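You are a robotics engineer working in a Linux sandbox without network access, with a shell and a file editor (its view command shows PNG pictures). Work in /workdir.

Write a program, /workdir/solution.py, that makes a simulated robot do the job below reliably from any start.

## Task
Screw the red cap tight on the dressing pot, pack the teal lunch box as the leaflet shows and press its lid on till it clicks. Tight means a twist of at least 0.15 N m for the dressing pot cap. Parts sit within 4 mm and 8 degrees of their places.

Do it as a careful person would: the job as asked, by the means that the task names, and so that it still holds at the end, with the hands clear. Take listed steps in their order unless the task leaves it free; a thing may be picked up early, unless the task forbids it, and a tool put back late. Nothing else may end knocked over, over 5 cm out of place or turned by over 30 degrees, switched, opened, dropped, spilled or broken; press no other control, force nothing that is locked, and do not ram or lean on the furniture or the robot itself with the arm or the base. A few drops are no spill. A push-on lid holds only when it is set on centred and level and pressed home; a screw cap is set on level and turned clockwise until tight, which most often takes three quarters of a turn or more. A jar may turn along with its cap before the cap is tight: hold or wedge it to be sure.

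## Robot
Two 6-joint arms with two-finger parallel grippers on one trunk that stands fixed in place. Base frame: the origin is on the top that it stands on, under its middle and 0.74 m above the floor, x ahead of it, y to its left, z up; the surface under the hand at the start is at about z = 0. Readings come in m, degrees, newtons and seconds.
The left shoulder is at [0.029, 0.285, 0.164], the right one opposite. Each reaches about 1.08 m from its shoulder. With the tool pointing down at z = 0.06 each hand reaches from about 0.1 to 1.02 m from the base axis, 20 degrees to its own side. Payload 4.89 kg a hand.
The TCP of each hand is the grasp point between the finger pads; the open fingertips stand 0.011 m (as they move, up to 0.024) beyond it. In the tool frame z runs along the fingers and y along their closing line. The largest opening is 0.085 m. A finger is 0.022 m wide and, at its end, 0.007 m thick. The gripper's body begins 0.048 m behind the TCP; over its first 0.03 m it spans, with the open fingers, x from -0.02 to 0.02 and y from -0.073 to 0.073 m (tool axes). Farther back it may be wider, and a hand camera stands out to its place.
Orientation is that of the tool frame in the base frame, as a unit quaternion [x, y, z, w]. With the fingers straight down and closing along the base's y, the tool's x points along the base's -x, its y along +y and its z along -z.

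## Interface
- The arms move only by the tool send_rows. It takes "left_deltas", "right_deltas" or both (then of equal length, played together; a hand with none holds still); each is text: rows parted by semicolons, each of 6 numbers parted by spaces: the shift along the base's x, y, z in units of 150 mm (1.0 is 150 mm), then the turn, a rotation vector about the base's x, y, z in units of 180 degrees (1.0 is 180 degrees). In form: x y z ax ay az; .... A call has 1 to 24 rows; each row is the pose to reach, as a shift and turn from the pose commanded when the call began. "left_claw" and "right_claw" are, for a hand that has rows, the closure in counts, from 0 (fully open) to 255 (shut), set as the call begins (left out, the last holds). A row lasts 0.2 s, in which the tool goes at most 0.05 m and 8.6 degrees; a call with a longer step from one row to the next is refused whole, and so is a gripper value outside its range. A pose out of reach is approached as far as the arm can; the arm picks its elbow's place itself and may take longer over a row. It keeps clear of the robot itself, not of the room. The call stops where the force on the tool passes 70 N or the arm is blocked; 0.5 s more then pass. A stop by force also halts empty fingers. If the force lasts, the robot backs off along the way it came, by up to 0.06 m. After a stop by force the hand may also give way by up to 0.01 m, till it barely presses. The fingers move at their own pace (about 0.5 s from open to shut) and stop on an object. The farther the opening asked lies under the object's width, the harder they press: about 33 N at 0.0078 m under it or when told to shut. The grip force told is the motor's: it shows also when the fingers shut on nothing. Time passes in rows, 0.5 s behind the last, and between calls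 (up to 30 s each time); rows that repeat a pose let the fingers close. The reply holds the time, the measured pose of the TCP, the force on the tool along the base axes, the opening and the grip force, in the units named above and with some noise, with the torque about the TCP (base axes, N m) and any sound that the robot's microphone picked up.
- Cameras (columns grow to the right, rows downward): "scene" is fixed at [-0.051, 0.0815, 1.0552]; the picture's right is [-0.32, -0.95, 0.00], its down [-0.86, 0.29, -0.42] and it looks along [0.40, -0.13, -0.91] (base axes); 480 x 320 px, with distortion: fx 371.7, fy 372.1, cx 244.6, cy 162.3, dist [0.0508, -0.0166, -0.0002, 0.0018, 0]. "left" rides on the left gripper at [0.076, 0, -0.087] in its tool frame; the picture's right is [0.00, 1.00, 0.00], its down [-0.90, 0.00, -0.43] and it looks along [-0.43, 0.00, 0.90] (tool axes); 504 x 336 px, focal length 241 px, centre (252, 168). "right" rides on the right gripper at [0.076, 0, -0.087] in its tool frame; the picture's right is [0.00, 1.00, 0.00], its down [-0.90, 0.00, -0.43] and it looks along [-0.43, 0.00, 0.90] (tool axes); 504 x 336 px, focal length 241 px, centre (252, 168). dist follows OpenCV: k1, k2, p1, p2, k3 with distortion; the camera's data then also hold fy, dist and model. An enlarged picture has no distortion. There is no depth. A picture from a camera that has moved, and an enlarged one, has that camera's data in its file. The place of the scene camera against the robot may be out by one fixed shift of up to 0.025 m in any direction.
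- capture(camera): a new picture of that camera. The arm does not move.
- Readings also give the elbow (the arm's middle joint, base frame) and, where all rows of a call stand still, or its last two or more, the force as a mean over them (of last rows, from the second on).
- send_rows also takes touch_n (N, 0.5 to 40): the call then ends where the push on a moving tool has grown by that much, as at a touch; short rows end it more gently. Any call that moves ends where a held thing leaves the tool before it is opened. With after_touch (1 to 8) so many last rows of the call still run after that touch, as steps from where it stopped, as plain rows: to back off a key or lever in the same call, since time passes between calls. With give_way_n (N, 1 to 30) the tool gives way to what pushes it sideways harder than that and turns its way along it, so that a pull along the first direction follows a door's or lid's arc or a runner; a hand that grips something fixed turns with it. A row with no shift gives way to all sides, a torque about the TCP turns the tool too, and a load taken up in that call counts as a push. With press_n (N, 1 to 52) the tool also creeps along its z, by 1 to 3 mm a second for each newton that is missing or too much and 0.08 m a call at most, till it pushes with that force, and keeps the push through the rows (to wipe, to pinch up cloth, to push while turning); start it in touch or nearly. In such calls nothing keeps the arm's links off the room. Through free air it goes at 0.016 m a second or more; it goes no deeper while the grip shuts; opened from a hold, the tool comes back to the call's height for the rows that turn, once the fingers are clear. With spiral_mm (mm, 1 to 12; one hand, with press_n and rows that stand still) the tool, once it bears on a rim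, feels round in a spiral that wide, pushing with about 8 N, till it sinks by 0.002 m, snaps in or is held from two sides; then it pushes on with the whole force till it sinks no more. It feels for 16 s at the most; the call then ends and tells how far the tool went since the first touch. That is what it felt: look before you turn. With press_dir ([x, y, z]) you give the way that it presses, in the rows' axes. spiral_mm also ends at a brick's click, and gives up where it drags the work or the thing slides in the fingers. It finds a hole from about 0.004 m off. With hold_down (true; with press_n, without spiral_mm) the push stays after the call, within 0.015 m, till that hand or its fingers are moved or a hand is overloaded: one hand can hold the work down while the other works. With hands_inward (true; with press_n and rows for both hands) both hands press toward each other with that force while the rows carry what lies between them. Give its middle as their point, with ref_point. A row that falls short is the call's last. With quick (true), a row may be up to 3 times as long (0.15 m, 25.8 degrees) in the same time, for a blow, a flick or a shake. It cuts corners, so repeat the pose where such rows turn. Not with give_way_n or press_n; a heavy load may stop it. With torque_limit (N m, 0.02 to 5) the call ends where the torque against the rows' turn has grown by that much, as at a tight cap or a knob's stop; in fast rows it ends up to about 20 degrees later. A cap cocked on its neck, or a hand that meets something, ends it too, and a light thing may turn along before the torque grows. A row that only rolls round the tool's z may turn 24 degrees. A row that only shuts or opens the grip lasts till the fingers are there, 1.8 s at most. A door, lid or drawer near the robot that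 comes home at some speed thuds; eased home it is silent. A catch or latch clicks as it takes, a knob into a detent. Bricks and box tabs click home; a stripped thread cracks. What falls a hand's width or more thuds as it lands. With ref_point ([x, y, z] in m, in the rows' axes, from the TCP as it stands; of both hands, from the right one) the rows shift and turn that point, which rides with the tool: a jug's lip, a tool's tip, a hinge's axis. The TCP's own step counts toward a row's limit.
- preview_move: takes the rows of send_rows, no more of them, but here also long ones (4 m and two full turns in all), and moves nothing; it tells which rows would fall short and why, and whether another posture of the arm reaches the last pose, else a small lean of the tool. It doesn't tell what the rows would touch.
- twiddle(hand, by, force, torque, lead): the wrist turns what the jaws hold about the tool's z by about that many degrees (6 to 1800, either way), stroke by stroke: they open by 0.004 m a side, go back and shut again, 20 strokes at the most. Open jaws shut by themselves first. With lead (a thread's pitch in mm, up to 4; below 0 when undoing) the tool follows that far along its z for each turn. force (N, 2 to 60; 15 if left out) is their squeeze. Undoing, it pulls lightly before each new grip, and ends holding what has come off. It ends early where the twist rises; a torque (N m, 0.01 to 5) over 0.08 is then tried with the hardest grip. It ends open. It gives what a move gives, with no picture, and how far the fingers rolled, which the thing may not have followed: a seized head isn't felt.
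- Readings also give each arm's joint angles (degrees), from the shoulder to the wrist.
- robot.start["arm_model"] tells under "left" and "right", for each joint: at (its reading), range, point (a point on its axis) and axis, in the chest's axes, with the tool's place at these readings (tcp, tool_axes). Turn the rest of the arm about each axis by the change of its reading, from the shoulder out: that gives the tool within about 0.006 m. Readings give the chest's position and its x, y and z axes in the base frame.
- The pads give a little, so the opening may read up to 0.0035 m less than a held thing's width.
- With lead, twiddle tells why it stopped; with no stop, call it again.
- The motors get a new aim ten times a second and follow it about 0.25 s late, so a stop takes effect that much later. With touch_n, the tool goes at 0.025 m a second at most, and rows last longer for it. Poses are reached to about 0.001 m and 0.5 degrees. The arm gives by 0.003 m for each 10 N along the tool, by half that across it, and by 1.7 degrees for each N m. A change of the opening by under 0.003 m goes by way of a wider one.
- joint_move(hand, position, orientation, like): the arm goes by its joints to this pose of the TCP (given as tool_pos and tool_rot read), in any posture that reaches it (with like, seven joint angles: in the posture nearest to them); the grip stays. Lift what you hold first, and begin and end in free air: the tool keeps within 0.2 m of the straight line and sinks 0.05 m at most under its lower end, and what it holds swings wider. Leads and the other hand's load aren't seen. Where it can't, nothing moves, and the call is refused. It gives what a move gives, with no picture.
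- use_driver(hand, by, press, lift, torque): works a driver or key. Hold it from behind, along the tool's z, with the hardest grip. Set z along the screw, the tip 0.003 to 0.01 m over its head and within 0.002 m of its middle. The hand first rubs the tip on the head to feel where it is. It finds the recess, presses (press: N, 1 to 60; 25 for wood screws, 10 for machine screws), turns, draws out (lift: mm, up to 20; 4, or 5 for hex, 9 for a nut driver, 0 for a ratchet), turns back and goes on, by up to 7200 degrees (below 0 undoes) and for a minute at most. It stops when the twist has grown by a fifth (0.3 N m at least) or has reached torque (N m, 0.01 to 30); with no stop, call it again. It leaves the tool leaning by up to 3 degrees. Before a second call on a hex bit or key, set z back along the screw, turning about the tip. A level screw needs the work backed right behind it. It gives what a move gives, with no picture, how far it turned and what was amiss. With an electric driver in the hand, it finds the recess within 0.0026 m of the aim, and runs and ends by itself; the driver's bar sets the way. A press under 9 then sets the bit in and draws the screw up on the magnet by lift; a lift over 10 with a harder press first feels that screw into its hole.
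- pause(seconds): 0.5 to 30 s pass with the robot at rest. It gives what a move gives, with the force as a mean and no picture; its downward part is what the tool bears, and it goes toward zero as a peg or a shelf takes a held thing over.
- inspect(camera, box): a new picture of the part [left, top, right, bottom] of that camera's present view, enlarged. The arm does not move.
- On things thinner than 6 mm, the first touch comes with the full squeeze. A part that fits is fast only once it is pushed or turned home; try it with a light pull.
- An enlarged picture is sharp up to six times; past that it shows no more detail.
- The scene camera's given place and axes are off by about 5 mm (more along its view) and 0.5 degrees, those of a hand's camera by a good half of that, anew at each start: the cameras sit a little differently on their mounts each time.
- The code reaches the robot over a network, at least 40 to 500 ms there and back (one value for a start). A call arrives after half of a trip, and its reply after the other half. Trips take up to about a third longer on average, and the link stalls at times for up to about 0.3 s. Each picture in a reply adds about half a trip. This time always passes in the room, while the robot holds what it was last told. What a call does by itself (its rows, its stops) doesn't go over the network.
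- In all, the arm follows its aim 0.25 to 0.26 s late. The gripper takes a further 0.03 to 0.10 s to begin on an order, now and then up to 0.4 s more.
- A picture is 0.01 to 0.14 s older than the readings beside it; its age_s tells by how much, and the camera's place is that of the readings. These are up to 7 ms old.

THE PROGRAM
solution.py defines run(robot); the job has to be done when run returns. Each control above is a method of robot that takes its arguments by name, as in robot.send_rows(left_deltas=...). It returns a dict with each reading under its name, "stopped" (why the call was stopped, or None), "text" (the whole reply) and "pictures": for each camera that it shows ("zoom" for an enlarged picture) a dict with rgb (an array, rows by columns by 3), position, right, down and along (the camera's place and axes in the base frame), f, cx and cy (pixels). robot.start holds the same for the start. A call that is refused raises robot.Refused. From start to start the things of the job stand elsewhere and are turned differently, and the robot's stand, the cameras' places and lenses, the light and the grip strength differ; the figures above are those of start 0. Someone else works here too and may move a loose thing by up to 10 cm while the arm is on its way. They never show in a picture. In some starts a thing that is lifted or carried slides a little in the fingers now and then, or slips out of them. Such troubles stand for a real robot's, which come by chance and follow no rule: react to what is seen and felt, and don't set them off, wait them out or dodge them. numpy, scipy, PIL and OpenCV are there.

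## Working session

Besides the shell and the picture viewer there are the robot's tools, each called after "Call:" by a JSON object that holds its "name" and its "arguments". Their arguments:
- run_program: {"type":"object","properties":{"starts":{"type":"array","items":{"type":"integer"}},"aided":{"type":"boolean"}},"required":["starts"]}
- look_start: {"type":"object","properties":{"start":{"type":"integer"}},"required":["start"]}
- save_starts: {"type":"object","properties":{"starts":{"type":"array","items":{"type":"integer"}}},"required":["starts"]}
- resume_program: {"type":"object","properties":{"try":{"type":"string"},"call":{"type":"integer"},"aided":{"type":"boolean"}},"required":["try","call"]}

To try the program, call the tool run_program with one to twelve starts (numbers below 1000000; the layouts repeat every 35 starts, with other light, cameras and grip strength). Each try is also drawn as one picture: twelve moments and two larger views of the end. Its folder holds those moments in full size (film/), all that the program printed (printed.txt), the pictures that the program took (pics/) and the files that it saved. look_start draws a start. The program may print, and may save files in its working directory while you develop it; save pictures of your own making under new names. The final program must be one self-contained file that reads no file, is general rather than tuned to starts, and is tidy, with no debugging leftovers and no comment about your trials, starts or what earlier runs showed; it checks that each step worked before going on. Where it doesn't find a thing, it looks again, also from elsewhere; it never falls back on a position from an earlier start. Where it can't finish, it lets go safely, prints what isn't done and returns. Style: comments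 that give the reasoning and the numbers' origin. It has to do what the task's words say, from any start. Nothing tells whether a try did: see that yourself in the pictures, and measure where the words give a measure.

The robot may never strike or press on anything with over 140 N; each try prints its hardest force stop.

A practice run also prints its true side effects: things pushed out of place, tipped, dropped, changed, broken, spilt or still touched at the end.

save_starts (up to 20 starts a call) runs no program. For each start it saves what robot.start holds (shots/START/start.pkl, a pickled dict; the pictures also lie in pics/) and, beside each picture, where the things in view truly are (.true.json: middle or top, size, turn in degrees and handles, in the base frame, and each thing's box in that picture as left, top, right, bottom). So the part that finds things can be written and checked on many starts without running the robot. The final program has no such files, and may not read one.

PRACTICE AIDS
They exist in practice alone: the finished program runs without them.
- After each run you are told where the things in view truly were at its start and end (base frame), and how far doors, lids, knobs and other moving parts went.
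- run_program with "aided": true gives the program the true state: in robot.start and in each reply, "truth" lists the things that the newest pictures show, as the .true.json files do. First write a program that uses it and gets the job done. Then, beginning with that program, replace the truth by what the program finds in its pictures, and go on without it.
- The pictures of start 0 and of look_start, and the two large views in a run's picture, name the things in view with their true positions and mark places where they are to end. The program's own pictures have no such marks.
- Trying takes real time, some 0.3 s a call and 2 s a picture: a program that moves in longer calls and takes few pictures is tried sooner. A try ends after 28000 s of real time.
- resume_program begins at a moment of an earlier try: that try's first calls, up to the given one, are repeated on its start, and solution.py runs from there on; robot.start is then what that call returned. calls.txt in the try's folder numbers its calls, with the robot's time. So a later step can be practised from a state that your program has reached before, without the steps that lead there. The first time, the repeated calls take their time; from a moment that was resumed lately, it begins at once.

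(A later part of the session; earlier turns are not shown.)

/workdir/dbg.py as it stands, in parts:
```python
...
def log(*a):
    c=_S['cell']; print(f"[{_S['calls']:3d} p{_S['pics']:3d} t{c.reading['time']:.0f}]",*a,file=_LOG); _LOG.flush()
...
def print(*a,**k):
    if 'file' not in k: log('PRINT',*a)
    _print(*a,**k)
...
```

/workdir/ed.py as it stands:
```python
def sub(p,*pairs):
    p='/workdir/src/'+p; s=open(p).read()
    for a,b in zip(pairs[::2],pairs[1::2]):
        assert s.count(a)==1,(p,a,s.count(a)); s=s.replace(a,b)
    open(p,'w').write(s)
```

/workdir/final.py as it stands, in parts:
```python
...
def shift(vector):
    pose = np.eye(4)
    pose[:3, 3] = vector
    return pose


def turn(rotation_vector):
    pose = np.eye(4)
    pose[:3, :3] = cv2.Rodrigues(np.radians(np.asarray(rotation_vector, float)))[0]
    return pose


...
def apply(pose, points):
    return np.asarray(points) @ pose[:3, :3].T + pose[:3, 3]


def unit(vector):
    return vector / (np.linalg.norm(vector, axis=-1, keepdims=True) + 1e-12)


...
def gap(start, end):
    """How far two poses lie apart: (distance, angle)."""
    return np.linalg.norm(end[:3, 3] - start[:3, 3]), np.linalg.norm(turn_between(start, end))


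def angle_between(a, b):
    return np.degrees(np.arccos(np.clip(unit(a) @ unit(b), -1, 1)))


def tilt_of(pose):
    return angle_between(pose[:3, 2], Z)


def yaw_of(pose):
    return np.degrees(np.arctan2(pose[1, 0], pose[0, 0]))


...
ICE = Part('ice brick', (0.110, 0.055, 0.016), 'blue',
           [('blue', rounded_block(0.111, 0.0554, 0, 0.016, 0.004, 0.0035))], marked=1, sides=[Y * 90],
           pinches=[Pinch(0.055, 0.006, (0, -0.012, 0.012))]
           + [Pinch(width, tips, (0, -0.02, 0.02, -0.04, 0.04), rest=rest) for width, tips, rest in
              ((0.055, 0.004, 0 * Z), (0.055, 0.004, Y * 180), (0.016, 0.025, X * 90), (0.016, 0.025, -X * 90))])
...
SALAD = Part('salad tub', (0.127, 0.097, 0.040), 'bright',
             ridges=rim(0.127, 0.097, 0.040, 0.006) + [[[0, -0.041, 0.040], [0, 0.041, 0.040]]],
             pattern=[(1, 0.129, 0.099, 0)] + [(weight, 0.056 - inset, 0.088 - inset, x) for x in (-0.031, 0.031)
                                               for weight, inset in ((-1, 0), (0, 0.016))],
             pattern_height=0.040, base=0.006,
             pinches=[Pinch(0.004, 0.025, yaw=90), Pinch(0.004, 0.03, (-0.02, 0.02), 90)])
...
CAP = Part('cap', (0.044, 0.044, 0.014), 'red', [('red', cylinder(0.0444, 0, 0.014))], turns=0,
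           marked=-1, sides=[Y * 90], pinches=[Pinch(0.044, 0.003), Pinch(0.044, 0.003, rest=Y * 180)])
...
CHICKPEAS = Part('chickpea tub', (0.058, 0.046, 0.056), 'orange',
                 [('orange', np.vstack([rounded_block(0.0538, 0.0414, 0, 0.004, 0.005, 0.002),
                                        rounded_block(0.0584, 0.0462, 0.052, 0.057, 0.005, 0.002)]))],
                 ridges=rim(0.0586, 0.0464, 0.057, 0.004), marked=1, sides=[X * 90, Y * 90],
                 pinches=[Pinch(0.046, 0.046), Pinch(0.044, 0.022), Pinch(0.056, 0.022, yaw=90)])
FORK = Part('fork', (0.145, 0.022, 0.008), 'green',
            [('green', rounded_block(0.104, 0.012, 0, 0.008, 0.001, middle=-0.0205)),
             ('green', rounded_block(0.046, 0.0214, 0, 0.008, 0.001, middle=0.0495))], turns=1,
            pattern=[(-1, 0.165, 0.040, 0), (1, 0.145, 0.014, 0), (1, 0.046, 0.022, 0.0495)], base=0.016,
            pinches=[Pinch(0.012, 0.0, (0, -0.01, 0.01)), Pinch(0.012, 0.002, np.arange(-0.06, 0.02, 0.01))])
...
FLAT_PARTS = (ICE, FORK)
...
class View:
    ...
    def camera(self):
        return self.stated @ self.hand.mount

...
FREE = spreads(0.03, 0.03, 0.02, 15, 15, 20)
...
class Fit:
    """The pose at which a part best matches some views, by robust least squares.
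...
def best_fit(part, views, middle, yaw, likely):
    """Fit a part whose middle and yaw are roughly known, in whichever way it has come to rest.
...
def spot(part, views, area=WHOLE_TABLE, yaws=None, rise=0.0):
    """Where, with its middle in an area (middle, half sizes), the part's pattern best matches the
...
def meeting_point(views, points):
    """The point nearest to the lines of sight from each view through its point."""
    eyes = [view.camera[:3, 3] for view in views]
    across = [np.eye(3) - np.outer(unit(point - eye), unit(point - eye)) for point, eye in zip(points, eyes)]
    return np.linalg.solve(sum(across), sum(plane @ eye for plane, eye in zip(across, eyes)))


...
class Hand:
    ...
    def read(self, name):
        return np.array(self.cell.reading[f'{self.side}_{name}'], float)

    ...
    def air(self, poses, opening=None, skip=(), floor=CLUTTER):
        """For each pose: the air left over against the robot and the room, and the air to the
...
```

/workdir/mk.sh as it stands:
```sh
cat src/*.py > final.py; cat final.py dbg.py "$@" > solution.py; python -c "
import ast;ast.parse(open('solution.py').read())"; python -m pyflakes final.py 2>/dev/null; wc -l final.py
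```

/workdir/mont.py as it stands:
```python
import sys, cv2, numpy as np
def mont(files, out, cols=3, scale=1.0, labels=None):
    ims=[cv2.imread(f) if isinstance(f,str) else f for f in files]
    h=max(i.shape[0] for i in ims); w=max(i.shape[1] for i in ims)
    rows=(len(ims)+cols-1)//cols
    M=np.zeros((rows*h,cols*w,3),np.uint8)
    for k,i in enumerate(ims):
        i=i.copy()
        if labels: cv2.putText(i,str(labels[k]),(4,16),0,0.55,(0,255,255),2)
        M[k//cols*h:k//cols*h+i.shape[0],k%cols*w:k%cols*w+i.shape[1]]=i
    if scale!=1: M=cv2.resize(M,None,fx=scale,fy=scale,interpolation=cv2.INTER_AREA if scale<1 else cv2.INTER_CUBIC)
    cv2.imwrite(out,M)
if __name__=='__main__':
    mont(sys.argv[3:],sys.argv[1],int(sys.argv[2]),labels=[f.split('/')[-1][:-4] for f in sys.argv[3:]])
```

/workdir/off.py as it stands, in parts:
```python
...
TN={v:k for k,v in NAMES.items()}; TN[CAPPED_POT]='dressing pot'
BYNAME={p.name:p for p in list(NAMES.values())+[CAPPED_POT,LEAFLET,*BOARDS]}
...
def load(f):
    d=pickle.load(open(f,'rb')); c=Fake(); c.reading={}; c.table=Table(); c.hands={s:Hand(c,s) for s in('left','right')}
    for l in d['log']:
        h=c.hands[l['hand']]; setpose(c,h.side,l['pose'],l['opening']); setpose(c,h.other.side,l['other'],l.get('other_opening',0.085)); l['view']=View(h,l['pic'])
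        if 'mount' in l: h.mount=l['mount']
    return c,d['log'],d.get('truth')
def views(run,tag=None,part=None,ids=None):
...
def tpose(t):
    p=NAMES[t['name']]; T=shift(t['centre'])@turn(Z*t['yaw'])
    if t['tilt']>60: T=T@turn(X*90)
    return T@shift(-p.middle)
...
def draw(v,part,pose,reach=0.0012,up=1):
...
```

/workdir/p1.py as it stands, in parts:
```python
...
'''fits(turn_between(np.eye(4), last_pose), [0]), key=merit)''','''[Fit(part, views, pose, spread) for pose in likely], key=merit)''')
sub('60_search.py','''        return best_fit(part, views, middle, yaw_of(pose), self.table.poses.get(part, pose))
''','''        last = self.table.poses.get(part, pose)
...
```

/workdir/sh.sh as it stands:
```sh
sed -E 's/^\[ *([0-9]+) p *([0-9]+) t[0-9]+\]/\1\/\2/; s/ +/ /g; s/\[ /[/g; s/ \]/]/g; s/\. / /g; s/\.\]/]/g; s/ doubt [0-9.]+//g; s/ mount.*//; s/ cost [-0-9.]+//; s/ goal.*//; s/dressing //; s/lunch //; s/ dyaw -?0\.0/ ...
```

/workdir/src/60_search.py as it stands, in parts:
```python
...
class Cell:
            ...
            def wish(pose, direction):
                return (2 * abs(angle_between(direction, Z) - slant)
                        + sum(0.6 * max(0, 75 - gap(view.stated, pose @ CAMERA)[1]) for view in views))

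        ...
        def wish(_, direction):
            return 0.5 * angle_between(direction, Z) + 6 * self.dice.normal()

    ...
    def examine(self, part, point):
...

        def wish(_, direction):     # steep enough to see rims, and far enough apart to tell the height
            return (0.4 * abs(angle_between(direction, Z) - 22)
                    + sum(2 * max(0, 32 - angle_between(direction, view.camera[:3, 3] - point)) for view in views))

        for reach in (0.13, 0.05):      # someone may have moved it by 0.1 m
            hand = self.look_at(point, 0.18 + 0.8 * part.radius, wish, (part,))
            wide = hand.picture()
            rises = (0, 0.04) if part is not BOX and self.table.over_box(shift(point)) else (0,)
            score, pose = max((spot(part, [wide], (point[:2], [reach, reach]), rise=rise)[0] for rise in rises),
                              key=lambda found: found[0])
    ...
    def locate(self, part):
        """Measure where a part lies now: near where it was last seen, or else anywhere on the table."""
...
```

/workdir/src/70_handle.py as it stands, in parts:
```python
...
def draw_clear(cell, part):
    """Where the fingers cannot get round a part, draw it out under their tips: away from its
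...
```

```bash
cd /workdir; cat runs/032_start42/log.txt | sh sh.sh 230
```

```text
6/4 ex chickpea tub at [452 -26 22] err [0.3 0 0.3] tilt 85.3/88 dyaw 0.1 sh [0.82 0.92]
6/4 plan_move chickpea tub
6/4 pick chickpea tub left lean 45 open 0.080 tool yaw -143
13/5 feel True off [-5.1 -2.2 6.6] [-0 0.4 -0.2] last fit chickpea tub at [452 -26 20] err [0.3 -0.3 -2.3] tilt 85.3/88 sh [0.78]
13/5 ! the fingers met something on their way to the chickpea tub.
21/9 ex box at [282 -65 33] err [0.4 0.2 -0] tilt 0.0/0 sh [0.98 0.84]
28/13 ex chickpea tub at [453 -27 21] err [1 -0.6 -0.7] tilt 89.0/88 dyaw 0.2 sh [0.89 0.96]
28/13 plan_move chickpea tub
28/13 pick chickpea tub left lean 75 open 0.080 tool yaw 36
37/14 feel False off [-0.6 1.1 -0.2] [0.1 -0.1 0.2] last fit chickpea tub at [452 -25 22] err [0.2 0.6 0.1] tilt 89.0/88 dyaw 0.1 sh [0.5]
39/14 pick grip 0.0572 39.2
41/15 in hand chickpea tub at [358 359 109] err [-7.4 -12.2 32.4] tilt 90.2/45 dyaw -1.7 moved [0 0 0] [0 0 0] sh [0.26, 0.27, 0.18, 0.2, 0.38, 0.26] [163]
41/15 ! the chickpea tub does not lie in the fingers as it should.
41/15 set_aside chickpea tub
42/16 in hand chickpea tub at [358 359 109] err [-7.4 -12.2 32.4] tilt 90.2/45 dyaw -1.7 moved [0 0 0] [0 0 0] sh [0.25, 0.29, 0.24, 0.21, 0.39, 0.24] [164]
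50/16 feel True off [1.3 1.1 64.2] [0.2 -0.4 -0.4]
50/16 release chickpea tub 0
58/20 ex box at [282 -65 33] err [0.2 0.4 -0] tilt 0.0/0 dyaw 0.1 sh [0.98 0.91]
64/24 ex chickpea tub at [400 401 21] err [0.7 0.5 -0.5] tilt 89.9/88 dyaw 0.1 sh [0.81 0.72]
64/24 plan_move chickpea tub
64/24 pick chickpea tub left lean 105 open 0.070 tool yaw 1
72/25 feel False off [-0.6 0.5 1.2] [-0.1 -0 0.1] last fit chickpea tub at [400 401 23] err [0.7 1 0.5] tilt 89.9/88 dyaw 0.1 sh [0.89]
74/25 pick grip 0.0572 38.1
78/26 in hand chickpea tub at [444 -23 113] err [2.3 -1.3 -1.3] tilt 87.1/88 dyaw -0.3 moved [-2.6 0.6 1.4] [-0.2 2.9 0.1] sh [0.72, 0.8] [107]
84/26 feel True off [0.2 0.9 19.2] [0 -0 -0.3]
84/26 release chickpea tub 0
93/30 ex chickpea tub at [439 -18 22] err [0.7 -0.6 0.2] tilt 89.8/88 dyaw 0.2 sh [0.96 0.87]
93/30 plan_move chickpea tub
93/30 pick chickpea tub left lean 45 open 0.061 tool yaw 120
104/31 feel False off [-0.2 0.6 0.8] [-0.2 -0.1 -0.2] last fit chickpea tub at [438 -18 20] err [-0 -1 -1.9] tilt 89.8/88 dyaw 0.2 sh [1]
106/31 pick grip 0.057 38.2
109/32 in hand chickpea tub at [419 39 116] err [-0.2 -1.5 0.4] tilt 2.4/2 dyaw -0.2 moved [-0.2 0.5 0] [0.3 -2.3 0] sh [0.95] [105]
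114/32 feel True off [0.2 -0.9 20] [-0 -0 0.1]
114/32 release chickpea tub 0
124/36 ex chickpea tub at [421 41 28] err [0.2 0.5 0] tilt 0.0/0 dyaw -0.4 sh [0.89 0.87]
124/36 pick chickpea tub right lean 0 open 0.070 tool yaw -29
134/37 feel False off [-0.1 0.7 1.6] [-0 -0 -0.1] last fit chickpea tub at [421 41 28] err [0.1 -0.1 -0] tilt 0.0/0 dyaw -0.4 sh [0.88]
136/37 r {} [421.1 41.4 156.4] j6 68.2 F [0.1, -0.5, -0.8] T [-0.01, 0.03, 0.0] 0.0 row 6 (right hand): the held thing left the tool; the commanded pose is now the []
136/37 ! the chickpea tub slipped out of the fingers.
143/41 ex box at [282 -64 33] err [0.5 0.7 -0] tilt 0.0/0 dyaw -0.1 sh [0.97 0.88]
150/45 ex chickpea tub at [422 92 28] err [0.5 -0.1 -0] tilt 0.0/0 dyaw 0.4 sh [0.87 0.96]
150/45 pick chickpea tub left lean 0 open 0.054 tool yaw -89
157/46 feel False off [-0 -0.9 1.1] [-0.2 0.1 0.1] last fit chickpea tub at [422 91 28] err [0.5 -0.7 -0] tilt 0.0/0 dyaw 0.8 sh [0.84]
159/46 l {} [421 88.4 156.4] j6 -61.6 F [-0.2, -0.5, -0.2] T [0.02, 0.06, 0.0] 0.0 row 6 (left hand): the held thing left the tool; the commanded pose is now the []
159/46 ! the chickpea tub slipped out of the fingers.
166/50 ex box at [283 -65 33] err [0.9 0.2 -0] tilt 0.0/0 sh [0.96 0.72]
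172/54 ex chickpea tub at [426 116 28] err [1 -0.2 -0] tilt 0.0/0 dyaw -0.2 sh [0.91 0.69]
172/54 pick chickpea tub left lean 0 open 0.060 tool yaw -94
178/55 feel False off [-0.1 0.7 1.4] [0.2 0.2 0] last fit chickpea tub at [426 115 28] err [0.7 -1.1 -0] tilt 0.0/0 dyaw 0.2 sh [0.84]
180/55 pick grip 0.046 38.6
184/56 in hand chickpea tub at [246 -133 115] err [0.1 0.4 0.6] tilt 0.1/0 dyaw 0.3 moved [-0.1 0.4 -0.2] [-0.2 0.1 0.4] sh [0.72, 0.75, 0.77, 0.75, 0.76, 0.55] [140]
185/57 sight_box at [282 -64 33] err [0.3 1 -0] tilt 0.0/0 dyaw 0.1
187/57 feel False off [-0.8 -0.6 2.1] [0.1 0 0]
187/57 release chickpea tub [0.5 -0.9 18.1]
194/59 look_into_box chickpea tub at [247 -134 30] err [1.1 0.8 -1.8] tilt 0.9/0 dyaw 0.3 sh [0.93 0.85] misfit [1 1.7]
200/63 ex fork at [236 170 9] err [2.8 1.6 -11.3] tilt 2.1/0 dyaw -0.1 sh [0.85 0.89]
200/63 plan_move fork
200/63 pick fork left lean 30 open 0.036 tool yaw -91
206/64 feel True off [0.4 -0.1 -0.8] [-0.5 -0 -0.1] last fit fork at [233 168 9] err [0.3 0 -11.3] tilt 2.1/0 dyaw 0.5 sh [0.83]
208/64 pick grip 0.0123 38.8
211/65 in hand fork at [419 19 94] err [-0.1 0.2 -8.6] tilt 0.7/3 dyaw 0.2 moved [0.1 0.2 -0.8] [-0.1 0 -0] sh [0.89] [83]
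214/65 feel True off [-0.2 0.5 18.4] [0.3 -0.3 -0.2]
214/65 release fork 0
222/69 ex fork at [421 21 4] err [0.6 0.2 -0] tilt 0.0/0 dyaw -0.2 sh [0.64 0.98]
222/69 pick fork left lean 15 open 0.036 tool yaw 90
233/70 feel False off [0.6 -0 0.4] [-0.1 -0.2 0] last fit fork at [420 21 4] err [0.2 0.3 -0] tilt 0.0/0 dyaw -0.7 sh [0.9]
235/70 pick grip 0.0121 38.5
238/71 in hand fork at [332 -62 92] err [1 -0.5 -0.3] tilt 0.2/0 moved [0.1 0.5 0.1] [-0.1 0.1 -0.1] sh [0.86] [87]
239/72 sight_box at [282 -65 33] err [0.3 -0.2 -0] tilt 0.0/0
247/72 feel False off [-0.5 -0.3 0.8] [-0.1 -0.2 0.2]
254/72 release fork [-0.1 -0.3 20.5]
262/74 look_into_box fork at [333 -61 50] err [0.6 -0.2 -0] tilt 0.0/0 dyaw -0.3 sh [0.78 0.94] misfit [1.1 0.1]
266/74 feel True off [2.2 1.1 13.7] [-0.1 0.1 -0]
266/74 touch_top left lean 0 high 5.7
267/74 ! the fork does not sit in its place.
276/78 ex box at [283 -64 33] err [0.6 0.9 -0] tilt 0.0/0 dyaw -0.2 sh [0.9 0.67]
283/82 ex fork at [332 -61 49] err [0.2 -0 -0.7] tilt 0.1/0 dyaw -0.2 sh [0.98 0.82]
287/84 look_into_box fork at [332 -61 50] err [0.4 -0.4 0] tilt 0.0/0 dyaw -0.1 sh [0.84 0.77] misfit [1.2 0.1]
290/84 feel True off [-0.1 -1.5 7.5] [0.2 0.1 -0.2]
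290/84 touch_top right lean 0 high -0.6
296/86 look_into_box salad tub at [266 -33 40] err [0.7 -0 -0.2] tilt 0.8/0 sh [1 1] misfit [0.6 0.8] | capped pot at [298 -130 32] err [-0.3 -0.2 0.5] tilt 0.7/0 dyaw 0.0 sh [1 0.91] n [42 57] misfit [0.6 0.7] | chickpea tub at [
302/90 ex lid at [404 -332 26] err [0.1 -1.1 -0] tilt 0.0/0 sh [0.97 0.88]
302/90 pick lid right lean 0 open 0.040 tool yaw -98
312/91 feel False off [1.1 -0.1 -0.7] [0.1 -0.2 0] last fit lid at [404 -331 26] err [-0.1 -0.3 -0] tilt 0.0/0 dyaw 0.1 sh [0.92]
314/91 pick grip 0.0158 39.2
317/92 in hand lid at [279 -64 105] err [0.2 1.2 0.4] tilt 0.4/0 dyaw 0.4 moved [-0.1 -0.4 -0.4] [0.1 0.2 -0] sh [0.87] [104]
325/92 feel True off [0.5 0.2 11.9] [-0.1 0 0.2]
326/92 r {'press_n': 15} [282.4 -64.3 97.9] j6 -54.8 F [-3.2, -2.2, 13.0] T [-0.25, 0.04, -0.02] 0.0158 []
327/92 r {'press_n': 25} [282 -64.2 97] j6 -54.8 F [-5.4, -3.4, 22.1] T [-0.29, 0.05, -0.05] 0.0158 ['heard: snap']
328/92 r {'press_n': 35} [282.2 -64.1 96.9] j6 -54.8 F [-6.8, -5.7, 34.5] T [-0.28, 0.26, -0.17] 0.0158 []
329/92 release lid [-0.2 0.4 0.6]
336/94 look_into_box lid at [282 -65 74] err [0.4 0.5 -0.5] tilt 0.4/0 dyaw 0.3 sh [0.9 0.98] misfit [0.3 0.5]
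336/94 PRINT left []
```

```bash
cd /workdir; export OMP_NUM_THREADS=1 OPENBLAS_NUM_THREADS=1; cat > t_fk.py <<'E'
exec(open('off.py').read())
V=views('032_start42',ids=[60,61,62,63]); part=FORK; t=tpose(V[-1].truth['lunch fork']); point=apply(t,part.middle); pts=[]
for wide,reach in zip(V[::2],(0.13,0.05)):
    score,pose=spot(part,[wide],(point[:2],[reach,reach]))[0]
    point=apply(pose,Z*part.pattern_height); pts.append(point); print(score,point,yaw_of(pose),unit(wide.camera[:3,3]-point).round(2))
Z_=V[1::2]; middle=meeting_point(Z_,pts)+part.middle-Z*part.pattern_height
print('middle err',(middle-apply(t,part.middle)).round(4)); ims=[]
for name,g in (('true',t),('mid',shift(middle-apply(t,part.middle))@t)):
    f=Fit(part,Z_,g,FREE/[1,1,1,30,1,1]); print(name,f.shares.round(2),f.tried,(f.pose-t)[:3,3].round(4),f.doubt.round(4)); ims+=[draw(v,part,f.pose) for v in Z_]
f=best_fit(part,Z_,middle,yaw_of(pose),[shift(middle-apply(t,part.middle))@t]); print('best',f.shares.round(2),f.tried,(f.pose-t)[:3,3].round(4),f.doubt.round(4)); ims+=[draw(v,part,f.pose) for v in Z_]
mont(ims,'v/m.png',2,1.0,['']*6)
E
python t_fk.py
```

```text
0.9104439 [0.233 0.168 0.02 ] -90.00000000000001 [-0.19  0.16  0.97]
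0.95764536 [0.233  0.1705 0.02  ] -90.00000000000001 [-0.24 -0.43  0.87]
middle err [-0.0009  0.0006  0.0038]
true [0.87 0.89] [162 138] [ 0.0028  0.0014 -0.0111] [0.0005 0.0005 0.0022 0.0087 0.0288 0.0071]
mid [0.86 0.9 ] [162 140] [ 0.0027  0.0014 -0.0109] [0.0005 0.0005 0.0022 0.0087 0.0294 0.0072]
best [0.86 0.91] [162 138] [ 0.0028  0.0015 -0.0112] [0.0006 0.0005 0.0022 0.0087 0.0294 0.0071]
```

View /workdir/v/m.png

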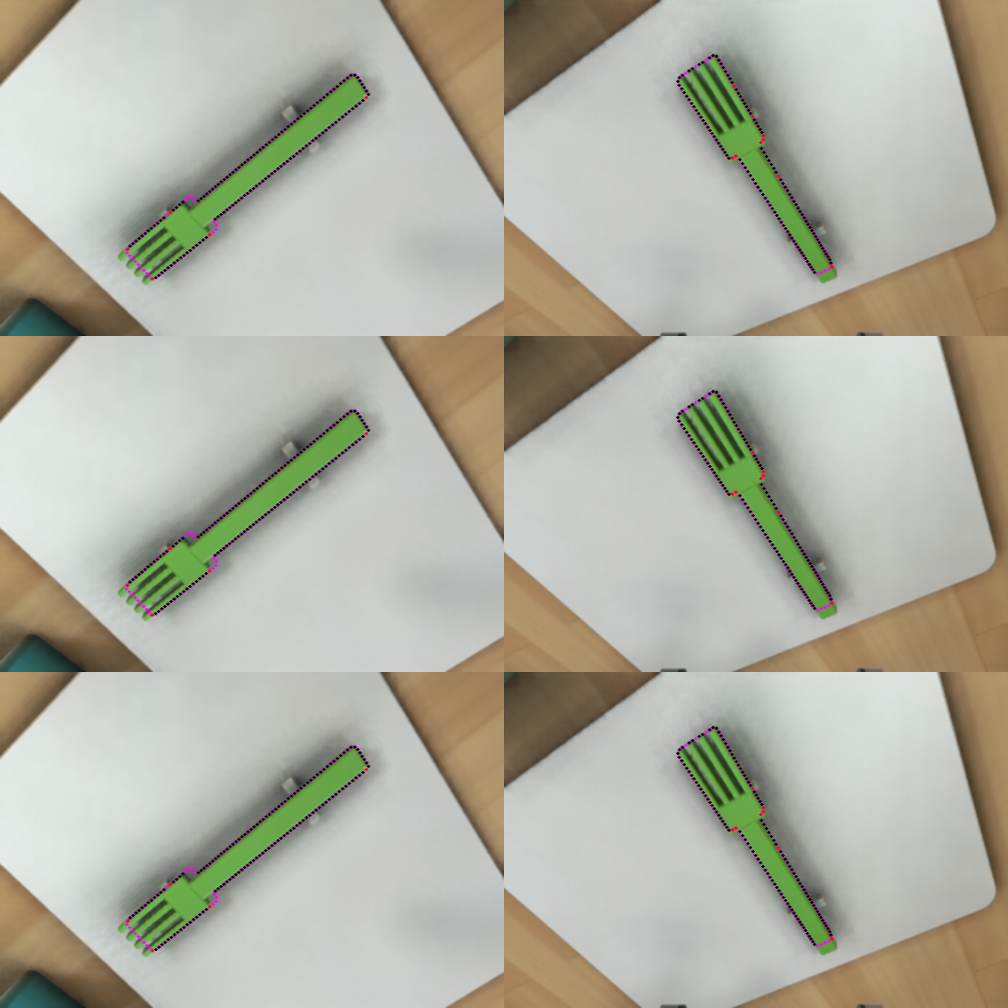

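```bash
cd /workdir; export OMP_NUM_THREADS=1 OPENBLAS_NUM_THREADS=1; cat > t_cw.py <<'E'
exec(open('off.py').read())
import re
# error of the fits of the flat parts against the crosswise separation of the views
rows=[]
for r in sorted(glob.glob('runs/028_*')+glob.glob('runs/03[01]_*')):
    D=pickle.load(open(r+'/views.pkl','rb'))['views']
    for l in open(r+'/log.txt'):
        m=re.match(r'\[ *\d+ p *(\d+).*examine (fork|ice brick) at \[(.*?)\] err \[(.*?)\] tilt (\S+)/(\S+)',l)
        if not m: continue
        k=int(m[1]); a,b=D[k-3],D[k-1]; t=b['truth'][TN[BYNAME[m[2]]]]; ax=turn(Z*t['yaw'])[:3,0]
        d=unit(a['stated'][:3,3]-t['centre'])-unit(b['stated'][:3,3]-t['centre']); c=d-ax*(d@ax)
        rows.append((m[2],round(np.degrees(np.linalg.norm(c))),float(m[4].split()[2]),round(float(m[5])-float(m[6]),1),r[5:]))
for n in('fork','ice brick'):
    print(n,[x[1:4] for x in sorted(rows) if x[0]==n and (abs(x[2])>0.0 or x[3])], sum(x[0]==n for x in rows))
E
python t_cw.py
```

```text
fork [(7, -0.2, 0.2), (8, -2.7, -2.6), (12, 2.4, 2.7), (28, 1.4, 4.5), (30, -0.3, 3.0), (31, -1.1, 29.7), (31, 0.8, 3.1), (33, -1.1, 5.8), (33, -0.4, 30.0), (33, 0.3, 2.9), (34, -0.1, 29.7), (35, 0.3, 29.8), (50, -0.5, 0.6)] 58
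ice brick [(5, -0.5, 5.3), (7, -0.9, 5.6), (8, -0.6, 7.1), (11, -0.1, -6.4), (15, -1.8, 0.0), (16, 0.5, -0.3), (18, -0.1, 0.4), (19, 0.0, 0.2), (19, 0.1, -0.1), (19, 0.2, -0.6), (20, 1.6, -7.4), (23, -0.5, -1.9), (23, -0.1, -0.4), (23, 1.4, 1.3), (28, -1.3, 0.4), (29, -0.4, 0.6), (29, 0.2, -0.4), (30, 0.1, 0.4), (30, 0.1, 0.5), (30, 0.9, 1.9), (30, 5.1, 10.3), (32, 0.3, 0.4), (33, -0.7, 1.3), (33, 0.2, -0.1), (34, -1.5, -4.1), (34, -1.5, -3.7), (34, -1.1, 1.2), (34, -0.4, -3.7), (34, -0.3, 0.1), (34, 0.2, -4.2), (34, 0.5, 0.8), (34, 0.9, 11.3), (38, -0.7, 0.5)] 63
```

```bash
cd /workdir; python - <<'E'
from ed import sub
sub('60_search.py','''        def wish(_, direction):     # steep enough to see rims, and far enough apart to tell the height
            return (0.4 * abs(angle_between(direction, Z) - 22)
                    + sum(2 * max(0, 32 - angle_between(direction, view.camera[:3, 3] - point)) for view in views))
''','''        def wish(_, direction):     # steep enough to see rims, and far enough apart to tell the height
            cost = 0.4 * abs(angle_between(direction, Z) - 22)
            for view in views:
                apart = direction - unit(view.camera[:3, 3] - point)
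                if part in FLAT_PARTS:      # their long edges tell it only from views that lie apart crosswise
                    apart = np.cross(apart, pose[:3, 0])
                cost += 2 * max(0, 32 - np.degrees(np.linalg.norm(apart)))
            return cost
''')
E
cat > e10.py <<'E'

# experiment: set the chickpea tub on its side against the leaflet, then go on with the job
_arr=arrange
def arrange(cell,part,find):
    if part in (CHICKPEAS,ICE,CAP,FORK,SALAD) and part not in _S.setdefault('drawn',set()):
        _S['drawn'].add(part); before=cell.table.poses[part]
        try: draw_clear(cell,part)
        except Trouble as t: log('draw failed',t)
        after=cell.locate(part); log('DRAWN',part.name,((after-before)[:3,3]*1000).round(0),round(gap(after,before)[1]))
    return _arr(cell,part,find)
E
sh mk.sh e10.py; export OMP_NUM_THREADS=1 OPENBLAS_NUM_THREADS=1; cat >> t_42.py <<'E'
_t=touch_top
def touch_top(c,p,pts,*a):
    h,_=_t(c,p,pts,*a); print('touch',np.round(pts,3),h.side,180-tilt_of(h.pose),np.round(h.air(h.pose[None],0,(p,),0),3).ravel()); return h,0
draw_clear(c,CHICKPEAS)
E
python t_42.py | tail -3
```

```text
2164 final.py
None
touch [[0.481 0.101 0.048]
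 [0.431 0.101 0.048]] left 0.00011459665253710227 [0.069 0.038]
```

```bash
cd /workdir; awk '/^[0-9]/{s=$1} / (8[0-9]|9[0-9])$/{print s, $0}' v/starts.txt; sed -i 's/(CHICKPEAS,ICE,CAP,FORK,SALAD)/(CHICKPEAS,ICE,CAP,POT,SALAD)/' e10.py; sh mk.sh e10.py
```

```text
0      dressing pot [0.128, -0.235, 0.021] [0.042, 0.042, 0.056] -86.0 90
11      dressing pot [0.259, -0.431, 0.021] [0.042, 0.042, 0.056] -2.0 90
17      dressing pot [0.176, -0.164, 0.021] [0.042, 0.042, 0.056] -84.0 90
2164 final.py
```

```bash
cd /workdir; cat e_res.py e10.py > e11.py; sh mk.sh e11.py
```

```text
2164 final.py
```

Call:
{"name": "resume_program", "arguments": {"try": "031_start42", "call": 416, "aided": true}}

```text
start 42: the program ran to its end; ended at 1350 s after 374 calls; force stops 0; side effects: none; picture: runs/033_start42/film.png
truly, at the start (base frame, m): teal lunch box middle [0.281, -0.066, 0.033], turned -86.0 degrees; ice brick middle [0.11, 0.086, 0.014], turned 172.0 degrees; salad tub middle [0.396, 0.216, 0.027], turned -69.0 degrees; chickpea tub middle [0.208, -0.494, 0.032], turned 111.0 degrees; dressing pot middle [0.244, -0.287, 0.036], turned 41.0 degrees; lunch fork middle [0.233, 0.168, 0.02], turned -91.0 degrees; dressing pot cap middle [0.036, -0.19, 0.007], turned 29.0 degrees; lunch box lid middle [0.404, -0.331, 0.026], turned 82.0 degrees; lunch box leaflet middle [0.609, -0.062, 0.133], turned -90.0 degrees; grey lunch box board middle [0.356, -0.365, 0.004], turned -90.0 degrees
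truly, at the end (base frame, m): teal lunch box middle [0.284, -0.064, 0.033], turned -86.0 degrees; salad tub middle [0.267, -0.033, 0.04], turned 94.0 degrees; chickpea tub middle [0.248, -0.132, 0.032], turned -86.0 degrees; dressing pot middle [0.299, -0.129, 0.032], turned -136.0 degrees; lunch fork middle [0.334, -0.061, 0.05], turned -86.0 degrees; dressing pot cap middle [0.299, -0.129, 0.058], turned 154.0 degrees; lunch box lid middle [0.284, -0.064, 0.074], turned -86.0 degrees; white lunch box board middle [0.257, 0.167, 0.008], turned -91.0 degrees; lunch box leaflet middle [0.609, -0.062, 0.133], turned -90.0 degrees; grey lunch box board middle [0.356, -0.365, 0.004], turned -90.0 degrees
Setback: the chickpea tub does not come to lie as it is needed.
Setback: the fork does not sit in its place.
left []
real 1179 cpu 151 calls 374 pics 92
```

```bash
cd /workdir; cat runs/033_start42/log.txt | sh sh.sh 200; sh mk.sh e10.py
```

```text
6/4 ex chickpea tub at [452 -27 22] err [0.4 -0.6 -0.4] tilt 86.3/88 sh [0.82 0.98]
6/4 draw_clear chickpea tub
9/4 feel True off [0.2 0.9 5.8] [0.2 0 0]
9/4 touch_top left lean 0 high -2.3
10/4 l {'press_n': 5, 'press_dir': [0, 0, -1]} [427.8 -68.9 68.2] j6 -45.9 F [0.2, 0.7, 3.8] T [-0.02, 0.0, 0.04] 0.0 []
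19/8 ex chickpea tub at [431 -72 22] err [0.9 -0.5 -0.2] tilt 89.2/88 dyaw 0.9 sh [0.72 0.88]
19/8 DRAWN chickpea tub [-21 -45 2] 3
19/8 plan_move chickpea tub
19/8 pick chickpea tub right lean 75 open 0.080 tool yaw 35
30/9 feel False off [-0.3 1.2 0.2] [0.1 -0.2 0.2] last fit chickpea tub at [431 -71 22] err [0.6 -0.1 0.3] tilt 89.2/88 dyaw 0.9 sh [0.55]
32/9 pick grip 0.0576 38.5
34/10 in hand chickpea tub at [420 3 111] err [-1.5 0.8 0.5] tilt 87.4/88 dyaw 1.3 moved [-2 -0.7 -0.2] [-0.3 2.3 -0.6] sh [0.64, 0.75, 0.74, 0.74, 0.42, 0.75] [169]
40/10 feel True off [-1.5 -0.1 21.4] [-0.3 -0.3 -0.1]
40/10 release chickpea tub 0
50/14 ex chickpea tub at [420 -0 23] err [0.1 0.5 0.8] tilt 87.0/88 dyaw 0.5 sh [0.75 0.92]
50/14 plan_move chickpea tub
50/14 pick chickpea tub right lean 75 open 0.080 tool yaw 179
57/15 feel False off [-1.7 0.8 -1.9] [-0.2 0 -0.2] last fit chickpea tub at [420 -0 25] err [-0.1 0.6 3.1] tilt 87.0/88 dyaw 0.5 sh [0.6]
59/15 pick grip 0.0572 38.6
61/16 in hand chickpea tub at [419 2 108] err [-1.8 0.8 1.3] tilt 89.7/91 moved [-1.7 -0.7 2.4] [-0.2 0.4 -0.4] sh [0.69, 0.75, 0.72, 0.77, 0.67, 0.81] [167]
64/16 feel True off [-1 -0.6 21.6] [-0.3 0 -0.1]
64/16 release chickpea tub 0
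74/20 ex chickpea tub at [423 -1 23] err [-0.1 -0.2 0.9] tilt 87.0/88 dyaw -0.1 sh [0.76 0.86]
74/20 plan_move chickpea tub
74/20 pick chickpea tub right lean 75 open 0.080 tool yaw 180
83/21 feel False off [-0.4 -0.1 0] [0.1 0.2 0.2] last fit chickpea tub at [423 -1 25] err [-0.2 -0.2 3.1] tilt 87.0/88 dyaw -0.1 sh [0.58]
85/21 pick grip 0.0574 38.7
87/22 in hand chickpea tub at [418 -0 108] err [-1.6 0.9 -0] tilt 89.6/91 dyaw 0.1 moved [-0.9 -0.7 2.9] [-0.3 0.7 0.3] sh [0.69, 0.72, 0.74, 0.73, 0.65, 0.75] [163]
90/22 feel True off [1.3 0.4 21.4] [0.1 -0.2 -0]
90/22 release chickpea tub 0
100/26 ex chickpea tub at [426 -1 22] err [0.3 -0.6 0.5] tilt 87.6/88 dyaw 0.4 sh [0.75 0.95]
100/26 plan_move chickpea tub
100/26 pick chickpea tub right lean 75 open 0.080 tool yaw -180
107/27 feel False off [1.7 -1 -0.8] [0 0.2 0.4] last fit chickpea tub at [426 -1 23] err [0.2 -0.6 0.8] tilt 87.6/88 dyaw 0.5 sh [0.62]
109/27 pick grip 0.0573 39.1
111/28 in hand chickpea tub at [417 1 112] err [-1.7 0 1.3] tilt 89.2/90 dyaw 0.6 moved [-1.4 -0.8 -0] [-0.4 0.5 -0.2] sh [0.68, 0.75] [165]
119/28 feel True off [-1 -0.9 21.7] [-0.3 -0.4 -0.5]
119/28 release chickpea tub 0
129/32 ex chickpea tub at [421 -1 23] err [-0.4 -0.3 0.8] tilt 87.0/88 sh [0.75 0.93]
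129/32 plan_move chickpea tub
129/32 pick chickpea tub right lean 75 open 0.080 tool yaw 179
137/33 feel False off [0.6 0.6 1.1] [-0 0.1 -0.2] last fit chickpea tub at [421 -1 23] err [-0.4 -0 1.1] tilt 87.0/88 sh [0.6]
139/33 pick grip 0.0572 38.3
141/34 in hand chickpea tub at [417 1 111] err [-1.9 0.7 1.8] tilt 90.2/91 dyaw 0.8 moved [-1.5 -0.4 0.3] [-0.4 0.1 -0.7] sh [0.7, 0.75, 0.75] [165]
149/34 feel True off [-0.1 -0.8 22.1] [-0.1 -0 -0.1]
149/34 release chickpea tub 0
159/38 ex chickpea tub at [421 -0 23] err [-0.4 0.6 0.7] tilt 87.3/88 dyaw 0.4 sh [0.73 0.92]
159/38 ! the chickpea tub does not come to lie as it is needed.
167/42 ex box at [282 -65 33] err [1 0.2 -0] tilt 0.0/0 dyaw -0.1 sh [0.84 0.91]
174/46 ex chickpea tub at [421 0 22] err [0.3 1.1 -0.1] tilt 87.3/88 dyaw -0.2 sh [0.94 0.84]
174/46 plan_move chickpea tub
174/46 pick chickpea tub left lean 75 open 0.070 tool yaw 179
185/47 feel False off [0.1 1.4 1] [0 0.1 0.2] last fit chickpea tub at [421 -1 23] err [0.2 -0.1 1] tilt 87.3/88 dyaw -0.2 sh [0.51]
187/47 pick grip 0.0574 38.3
189/48 in hand chickpea tub at [420 -22 111] err [1.2 -1.1 0.7] tilt 89.5/91 dyaw -0.4 moved [-2 0.8 0.7] [0.8 0.6 -0.2] sh [0.61, 0.68, 0.63, 0.68, 0.61, 0.66] [166]
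193/48 feel True off [-0.2 0.6 21.6] [-0.2 0 0.2]
193/48 release chickpea tub 0
203/52 ex chickpea tub at [420 -17 21] err [0.4 -1.8 -0.6] tilt 87.7/88 dyaw -0.1 sh [0.82 0.82]
203/52 plan_move chickpea tub
203/52 pick chickpea tub left lean 45 open 0.080 tool yaw 91
213/53 feel False off [-0.9 0.8 -0.5] [-0.2 -0.1 -0.3] last fit chickpea tub at [419 -17 19] err [-0.7 -1.7 -3.2] tilt 87.7/88 dyaw -0.1 sh [0.88]
215/53 pick grip 0.0575 38.7
217/54 in hand chickpea tub at [402 7 125] err [-0.7 -0.4 1.4] tilt 14.2/20 dyaw -0.4 moved [-27.9 0.2 17.9] [0.2 -14 -0.6] sh [0.3, 0.76] [107]
225/54 feel True off [0.6 0.5 23.1] [-0.1 0.3 -0.1]
225/54 release chickpea tub 0
235/58 ex chickpea tub at [421 -21 28] err [-0.1 -0.3 0] tilt 0.0/0 dyaw -0.3 sh [0.87 0.8]
235/58 pick chickpea tub right lean 0 open 0.070 tool yaw 31
244/59 feel False off [-0.8 -0.6 -0.5] [0.1 0.1 -0.2] last fit chickpea tub at [422 -21 28] err [0.8 -0.3 -0] tilt 0.0/0 sh [0.91]
246/59 pick grip 0.0462 39.2
248/60 in hand chickpea tub at [245 -133 117] err [0.1 -1.1 -0.2] tilt 0.5/0 dyaw 0.7 moved [-0.2 -0.2 0.1] [0.1 -0.4 0.1] sh [0.71, 0.71, 0.71, 0.72, 0.71, 0.44] [140]
249/61 sight_box at [281 -65 33] err [0.3 -0.1 -0] tilt 0.0/0 dyaw -0.1
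252/61 feel False off [-2 -0.4 1.1] [0.2 -0.1 0.4]
252/61 release chickpea tub [-0 -1.9 18.1]
258/63 look_into_box chickpea tub at [245 -132 32] err [-0.4 0.6 -0.4] tilt 2.8/0 sh [0.94 0.95] misfit [1.4 2.8]
264/67 ex fork at [233 168 20] err [-0.1 -0.2 0] tilt 0.0/0 dyaw 0.3 sh [0.8 0.94]
264/67 pick fork left lean 0 open 0.036 tool yaw 89
272/68 feel False off [0.3 -0.1 0.8] [0.2 -0.1 0.1] last fit fork at [232 168 20] err [-0.6 0.3 -0] tilt 0.0/0 dyaw 0.2 sh [0.88]
274/68 pick grip 0.0119 39.2
277/69 in hand fork at [332 -62 90] err [-0.2 0.3 0.2] tilt 0.5/1 dyaw -0.3 moved [0 0.3 -0.7] [-0 0.1 0] sh [0.62] [104]
278/70 sight_box at [281 -64 33] err [-0 0.8 -0] tilt 0.0/0 dyaw -0.3
286/70 feel False off [0.4 0.7 0.4] [-0.3 -0.3 -0]
293/70 release fork [-0.7 -0.4 22]
301/72 look_into_box fork at [332 -62 50] err [1 0.2 -0] tilt 0.0/0 dyaw -0.1 sh [0.82 0.8] misfit [1.3 0.3]
304/72 feel True off [0.8 -0.2 11.7] [0 0 0.3]
304/72 touch_top left lean 0 high 3.7
305/72 ! the fork does not sit in its place.
314/76 ex box at [283 -65 33] err [0.8 0.2 0] tilt 0.0/0 dyaw 179.9 sh [0.92 0.79]
321/80 ex fork at [332 -62 51] err [-0.1 0.1 1.3] tilt 1.3/0 dyaw -0.4 sh [0.95 0.6]
327/82 look_into_box fork at [332 -62 50] err [-0 -0.1 0] tilt 0.0/0 dyaw -0.3 sh [0.79 0.53] misfit [1.9 0.1]
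330/82 feel True off [0.8 -1.2 7.4] [0 -0.2 -0.2]
330/82 touch_top left lean 0 high -0.6
337/84 look_into_box salad tub at [267 -34 41] err [0.7 -0.7 1.5] tilt 1.4/0 dyaw -0.1 sh [0.83 0.89] misfit [1.5 1.4] | capped pot at [298 -131 32] err [-0.3 -0.9 0.1] tilt 1.3/0 sh [0.74 0.78] n [54
343/88 ex lid at [404 -330 26] err [0.1 0.6 -0] tilt 0.0/0 dyaw 0.3 sh [0.85 0.78]
343/88 pick lid right lean 0 open 0.040 tool yaw 82
352/89 feel False off [1.1 0.9 -0.4] [-0.1 -0.1 0.2] last fit lid at [405 -330 26] err [0.8 0.6 -0] tilt 0.0/0 dyaw 0.1 sh [0.91]
354/89 pick grip 0.0156 38.9
357/90 in hand lid at [284 -67 108] err [0.1 -0.5 -0.2] tilt 0.2/0 dyaw -0.1 moved [-0.1 -0.2 -0.2] [0 0.3 -0.2] sh [0.8] [101]
363/90 feel True off [0.8 -0 20.4] [0.3 -0.1 0.2]
364/90 r {'press_n': 10, 'spiral_mm': 4} [283.9 -66 98.6] j6 125.3 F [0.1, 0.2, 0.2] T [0.0, 0.01, 0.0] 0.0156 row 4 (right hand): it sank and bears again, or is held from two sides; the com []
365/90 r {'press_n': 15} [284.2 -65.7 98.3] j6 125.2 F [-2.9, -2.7, 15.9] T [-0.12, 0.12, 0.02] 0.0156 []
366/90 r {'press_n': 25} [284 -65.7 97.6] j6 125.2 F [-5.0, -3.9, 21.7] T [-0.06, 0.21, -0.04] 0.0156 ['heard: snap']
367/90 r {'press_n': 35} [284.2 -65.6 97.5] j6 125.2 F [-6.0, -5.5, 32.8] T [-0.09, 0.27, -0.02] 0.0156 []
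368/90 release lid [-0.3 1.1 0.6]
374/92 look_into_box lid at [284 -64 74] err [0.4 0.5 -0.5] tilt 0.3/0 dyaw -0.1 sh [0.78 0.99] misfit [1.9 0.3]
374/92 PRINT left []
2164 final.py
```

Call:
{"name": "run_program", "arguments": {"starts": [70,46,52,76,77], "aided": true}}

```text
start 70: the program ran to its end; ended at 1059 s after 616 calls; force stops 0; side effects: none; picture: runs/034_start70/film.png
truly, at the start (base frame, m): teal lunch box middle [0.278, 0.027, 0.033], turned -94.0 degrees; ice brick middle [0.169, 0.275, 0.015], turned 69.0 degrees; salad tub middle [0.454, 0.272, 0.026], turned 2.0 degrees; chickpea tub middle [0.218, -0.131, 0.034], turned 109.0 degrees; dressing pot middle [0.128, -0.235, 0.021], turned -86.0 degrees; lunch fork middle [0.282, 0.25, 0.02], turned -90.0 degrees; lunch box lid middle [0.371, -0.367, 0.024], turned 177.0 degrees; lunch box leaflet middle [0.559, -0.015, 0.133], turned -93.0 degrees; grey lunch box board middle [0.306, -0.265, 0.004], turned -90.0 degrees; white lunch box board middle [0.306, 0.25, 0.008], turned -90.0 degrees
truly, at the end (base frame, m): teal lunch box middle [0.279, 0.029, 0.033], turned -94.0 degrees; salad tub middle [0.265, 0.061, 0.04], turned 86.0 degrees; chickpea tub middle [0.235, -0.036, 0.032], turned -94.0 degrees; dressing pot middle [0.285, -0.039, 0.032], turned -153.0 degrees; lunch fork middle [0.329, 0.027, 0.05], turned -93.0 degrees; dressing pot cap middle [0.285, -0.039, 0.058], turned 46.0 degrees; lunch box lid middle [0.279, 0.029, 0.074], turned -94.0 degrees; lunch box leaflet middle [0.559, -0.015, 0.133], turned -93.0 degrees; white lunch box board middle [0.306, 0.25, 0.008], turned -90.0 degrees; grey lunch box board middle [0.306, -0.265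, 0.004], turned -90.0 degrees
Setback: the ice brick slipped out of the fingers.
Setback: the salad tub slipped out of the fingers.
Setback: the lid slipped out of the fingers.
Setback: the lid slipped out of the fingers.
The lunch box is packed and shut.
real 1875 cpu 205 calls 616 pics 185

start 46: the program ran to its end; ended at 1011 s after 569 calls; force stops 0; side effects: none; picture: runs/034_start46/film.png
truly, at the start (base frame, m): teal lunch box middle [0.378, -0.007, 0.033], turned 59.0 degrees; ice brick middle [0.113, 0.185, 0.012], turned -125.0 degrees; salad tub middle [0.418, 0.302, 0.028], turned 19.0 degrees; chickpea tub middle [0.129, -0.257, 0.028], turned 119.0 degrees; dressing pot middle [0.259, -0.431, 0.021], turned -2.0 degrees; lunch fork middle [0.273, 0.266, 0.02], turned -96.0 degrees; dressing pot cap middle [0.223, -0.158, 0.012], turned -167.0 degrees; lunch box lid middle [0.396, -0.265, 0.026], turned -90.0 degrees; lunch box leaflet middle [0.62, -0.022, 0.133], turned -90.0 degrees; grey lunch box board middle [0.356, -0.265, 0.004], turned -90.0 degrees; white lunch box board middle [0.297, 0.263, 0.008], turned -96.0 degrees
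truly, at the end (base frame, m): teal lunch box middle [0.378, -0.007, 0.033], turned 59.0 degrees; salad tub middle [0.375, -0.043, 0.04], turned 59.0 degrees; chickpea tub middle [0.447, 0.026, 0.032], turned -122.0 degrees; lunch fork middle [0.334, 0.019, 0.05], turned 59.0 degrees; dressing pot cap middle [0.403, 0.056, 0.058], turned -28.0 degrees; lunch box lid middle [0.378, -0.007, 0.074], turned 59.0 degrees; lunch box leaflet middle [0.62, -0.022, 0.133], turned -90.0 degrees; grey lunch box board middle [0.357, -0.261, 0.004], turned -91.0 degrees; white lunch box board middle [0.297, 0.263, 0.008], turned -96.0 degrees
Setback: the dressing pot slipped out of the fingers.
The lunch box is packed and shut.
real 1799 cpu 126 calls 569 pics 154

start 52: the program ran to its end; ended at 920 s after 491 calls; force stops 0; side effects: none; picture: runs/034_start52/film.png
truly, at the start (base frame, m): teal lunch box middle [0.375, 0.114, 0.033], turned 131.0 degrees; ice brick middle [0.132, 0.077, 0.008], turned -26.0 degrees; salad tub middle [0.391, 0.443, 0.028], turned -140.0 degrees; chickpea tub middle [0.197, -0.072, 0.033], turned 41.0 degrees; dressing pot middle [0.176, -0.164, 0.021], turned -84.0 degrees; lunch fork middle [0.286, 0.37, 0.02], turned -92.0 degrees; dressing pot cap middle [0.244, -0.326, 0.007], turned 99.0 degrees; lunch box lid middle [0.396, -0.147, 0.026], turned -87.0 degrees; lunch box leaflet middle [0.609, 0.123, 0.133], turned -90.0 degrees; white lunch box board middle [0.31, 0.37, 0.008], turned -92.0 degrees; grey lunch box board middle [0.356, -0.149, 0.004], turned -87.0 degrees
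truly, at the end (base frame, m): teal lunch box middle [0.377, 0.117, 0.033], turned 131.0 degrees; salad tub middle [0.409, 0.103, 0.04], turned 131.0 degrees; chickpea tub middle [0.365, 0.194, 0.032], turned 131.0 degrees; lunch fork middle [0.337, 0.084, 0.05], turned 131.0 degrees; dressing pot cap middle [0.325, 0.16, 0.058], turned 111.0 degrees; lunch box lid middle [0.377, 0.117, 0.074], turned -49.0 degrees; grey lunch box board middle [0.356, -0.149, 0.004], turned -87.0 degrees; lunch box leaflet middle [0.609, 0.123, 0.133], turned -90.0 degrees; white lunch box board middle [0.31, 0.37, 0.008], turned -92.0 degrees
The lunch box is packed and shut.
real 1606 cpu 148 calls 491 pics 137

start 76: the program ran to its end; ended at 1011 s after 480 calls; force stops 0; side effects: none; picture: runs/034_start76/film.png
truly, at the start (base frame, m): teal lunch box middle [0.344, 0.002, 0.033], turned -87.0 degrees; ice brick middle [0.231, 0.185, 0.016], turned -69.0 degrees; salad tub middle [0.438, 0.327, 0.028], turned -172.0 degrees; chickpea tub middle [0.175, 0.03, 0.028], turned 32.0 degrees; dressing pot middle [0.211, -0.279, 0.033], turned 143.0 degrees; lunch fork middle [0.332, 0.269, 0.02], turned -85.0 degrees; dressing pot cap middle [0.242, -0.37, 0.015], turned 158.0 degrees; lunch box lid middle [0.418, -0.342, 0.026], turned 83.0 degrees; lunch box leaflet middle [0.606, 0.0, 0.133], turned -90.0 degrees; white lunch box board middle [0.356, 0.271, 0.008], turned -85.0 degrees
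truly, at the end (base frame, m): teal lunch box middle [0.346, 0.002, 0.033], turned -86.0 degrees; salad tub middle [0.331, 0.034, 0.04], turned 93.0 degrees; chickpea tub middle [0.309, -0.068, 0.032], turned -86.0 degrees; dressing pot middle [0.361, -0.064, 0.032], turned 133.0 degrees; lunch fork middle [0.397, 0.007, 0.05], turned -87.0 degrees; dressing pot cap middle [0.361, -0.064, 0.058], turned 60.0 degrees; lunch box lid middle [0.346, 0.002, 0.074], turned -86.0 degrees; lunch box leaflet middle [0.606, 0.0, 0.133], turned -90.0 degrees; grey lunch box board middle [0.356, -0.265, 0.004], turned -90.0 degrees; white lunch box board middle [0.356, 0.271, 0.008], turned -85.0 degrees
Setback: the chickpea tub slipped out of the fingers.
The lunch box is packed and shut.
real 1797 cpu 177 calls 480 pics 140

start 77: the program ran to its end; ended at 945 s after 489 calls; force stops 0; side effects: none; picture: runs/034_start77/film.png
truly, at the start (base frame, m): teal lunch box middle [0.28, -0.067, 0.033], turned -87.0 degrees; ice brick middle [0.11, 0.086, 0.014], turned 172.0 degrees; salad tub middle [0.396, 0.216, 0.027], turned -69.0 degrees; chickpea tub middle [0.208, -0.495, 0.032], turned 111.0 degrees; dressing pot middle [0.244, -0.287, 0.036], turned 41.0 degrees; lunch box lid middle [0.404, -0.331, 0.026], turned 82.0 degrees; lunch box leaflet middle [0.609, -0.062, 0.133], turned -90.0 degrees
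truly, at the end (base frame, m): teal lunch box middle [0.282, -0.067, 0.033], turned -87.0 degrees; salad tub middle [0.265, -0.035, 0.04], turned -87.0 degrees; chickpea tub middle [0.245, -0.135, 0.032], turned 93.0 degrees; dressing pot middle [0.297, -0.132, 0.032], turned 132.0 degrees; lunch fork middle [0.333, -0.063, 0.05], turned -87.0 degrees; dressing pot cap middle [0.297, -0.132, 0.058], turned 145.0 degrees; lunch box lid middle [0.282, -0.067, 0.074], turned -87.0 degrees; grey lunch box board middle [0.356, -0.365, 0.004], turned -90.0 degrees; white lunch box board middle [0.257, 0.167, 0.008], turned -91.0 degrees; lunch box leaflet middle [0.609, -0.062, 0.133], turned -90.0 degrees
The lunch box is packed and shut.
real 1619 cpu 145 calls 489 pics 143
```

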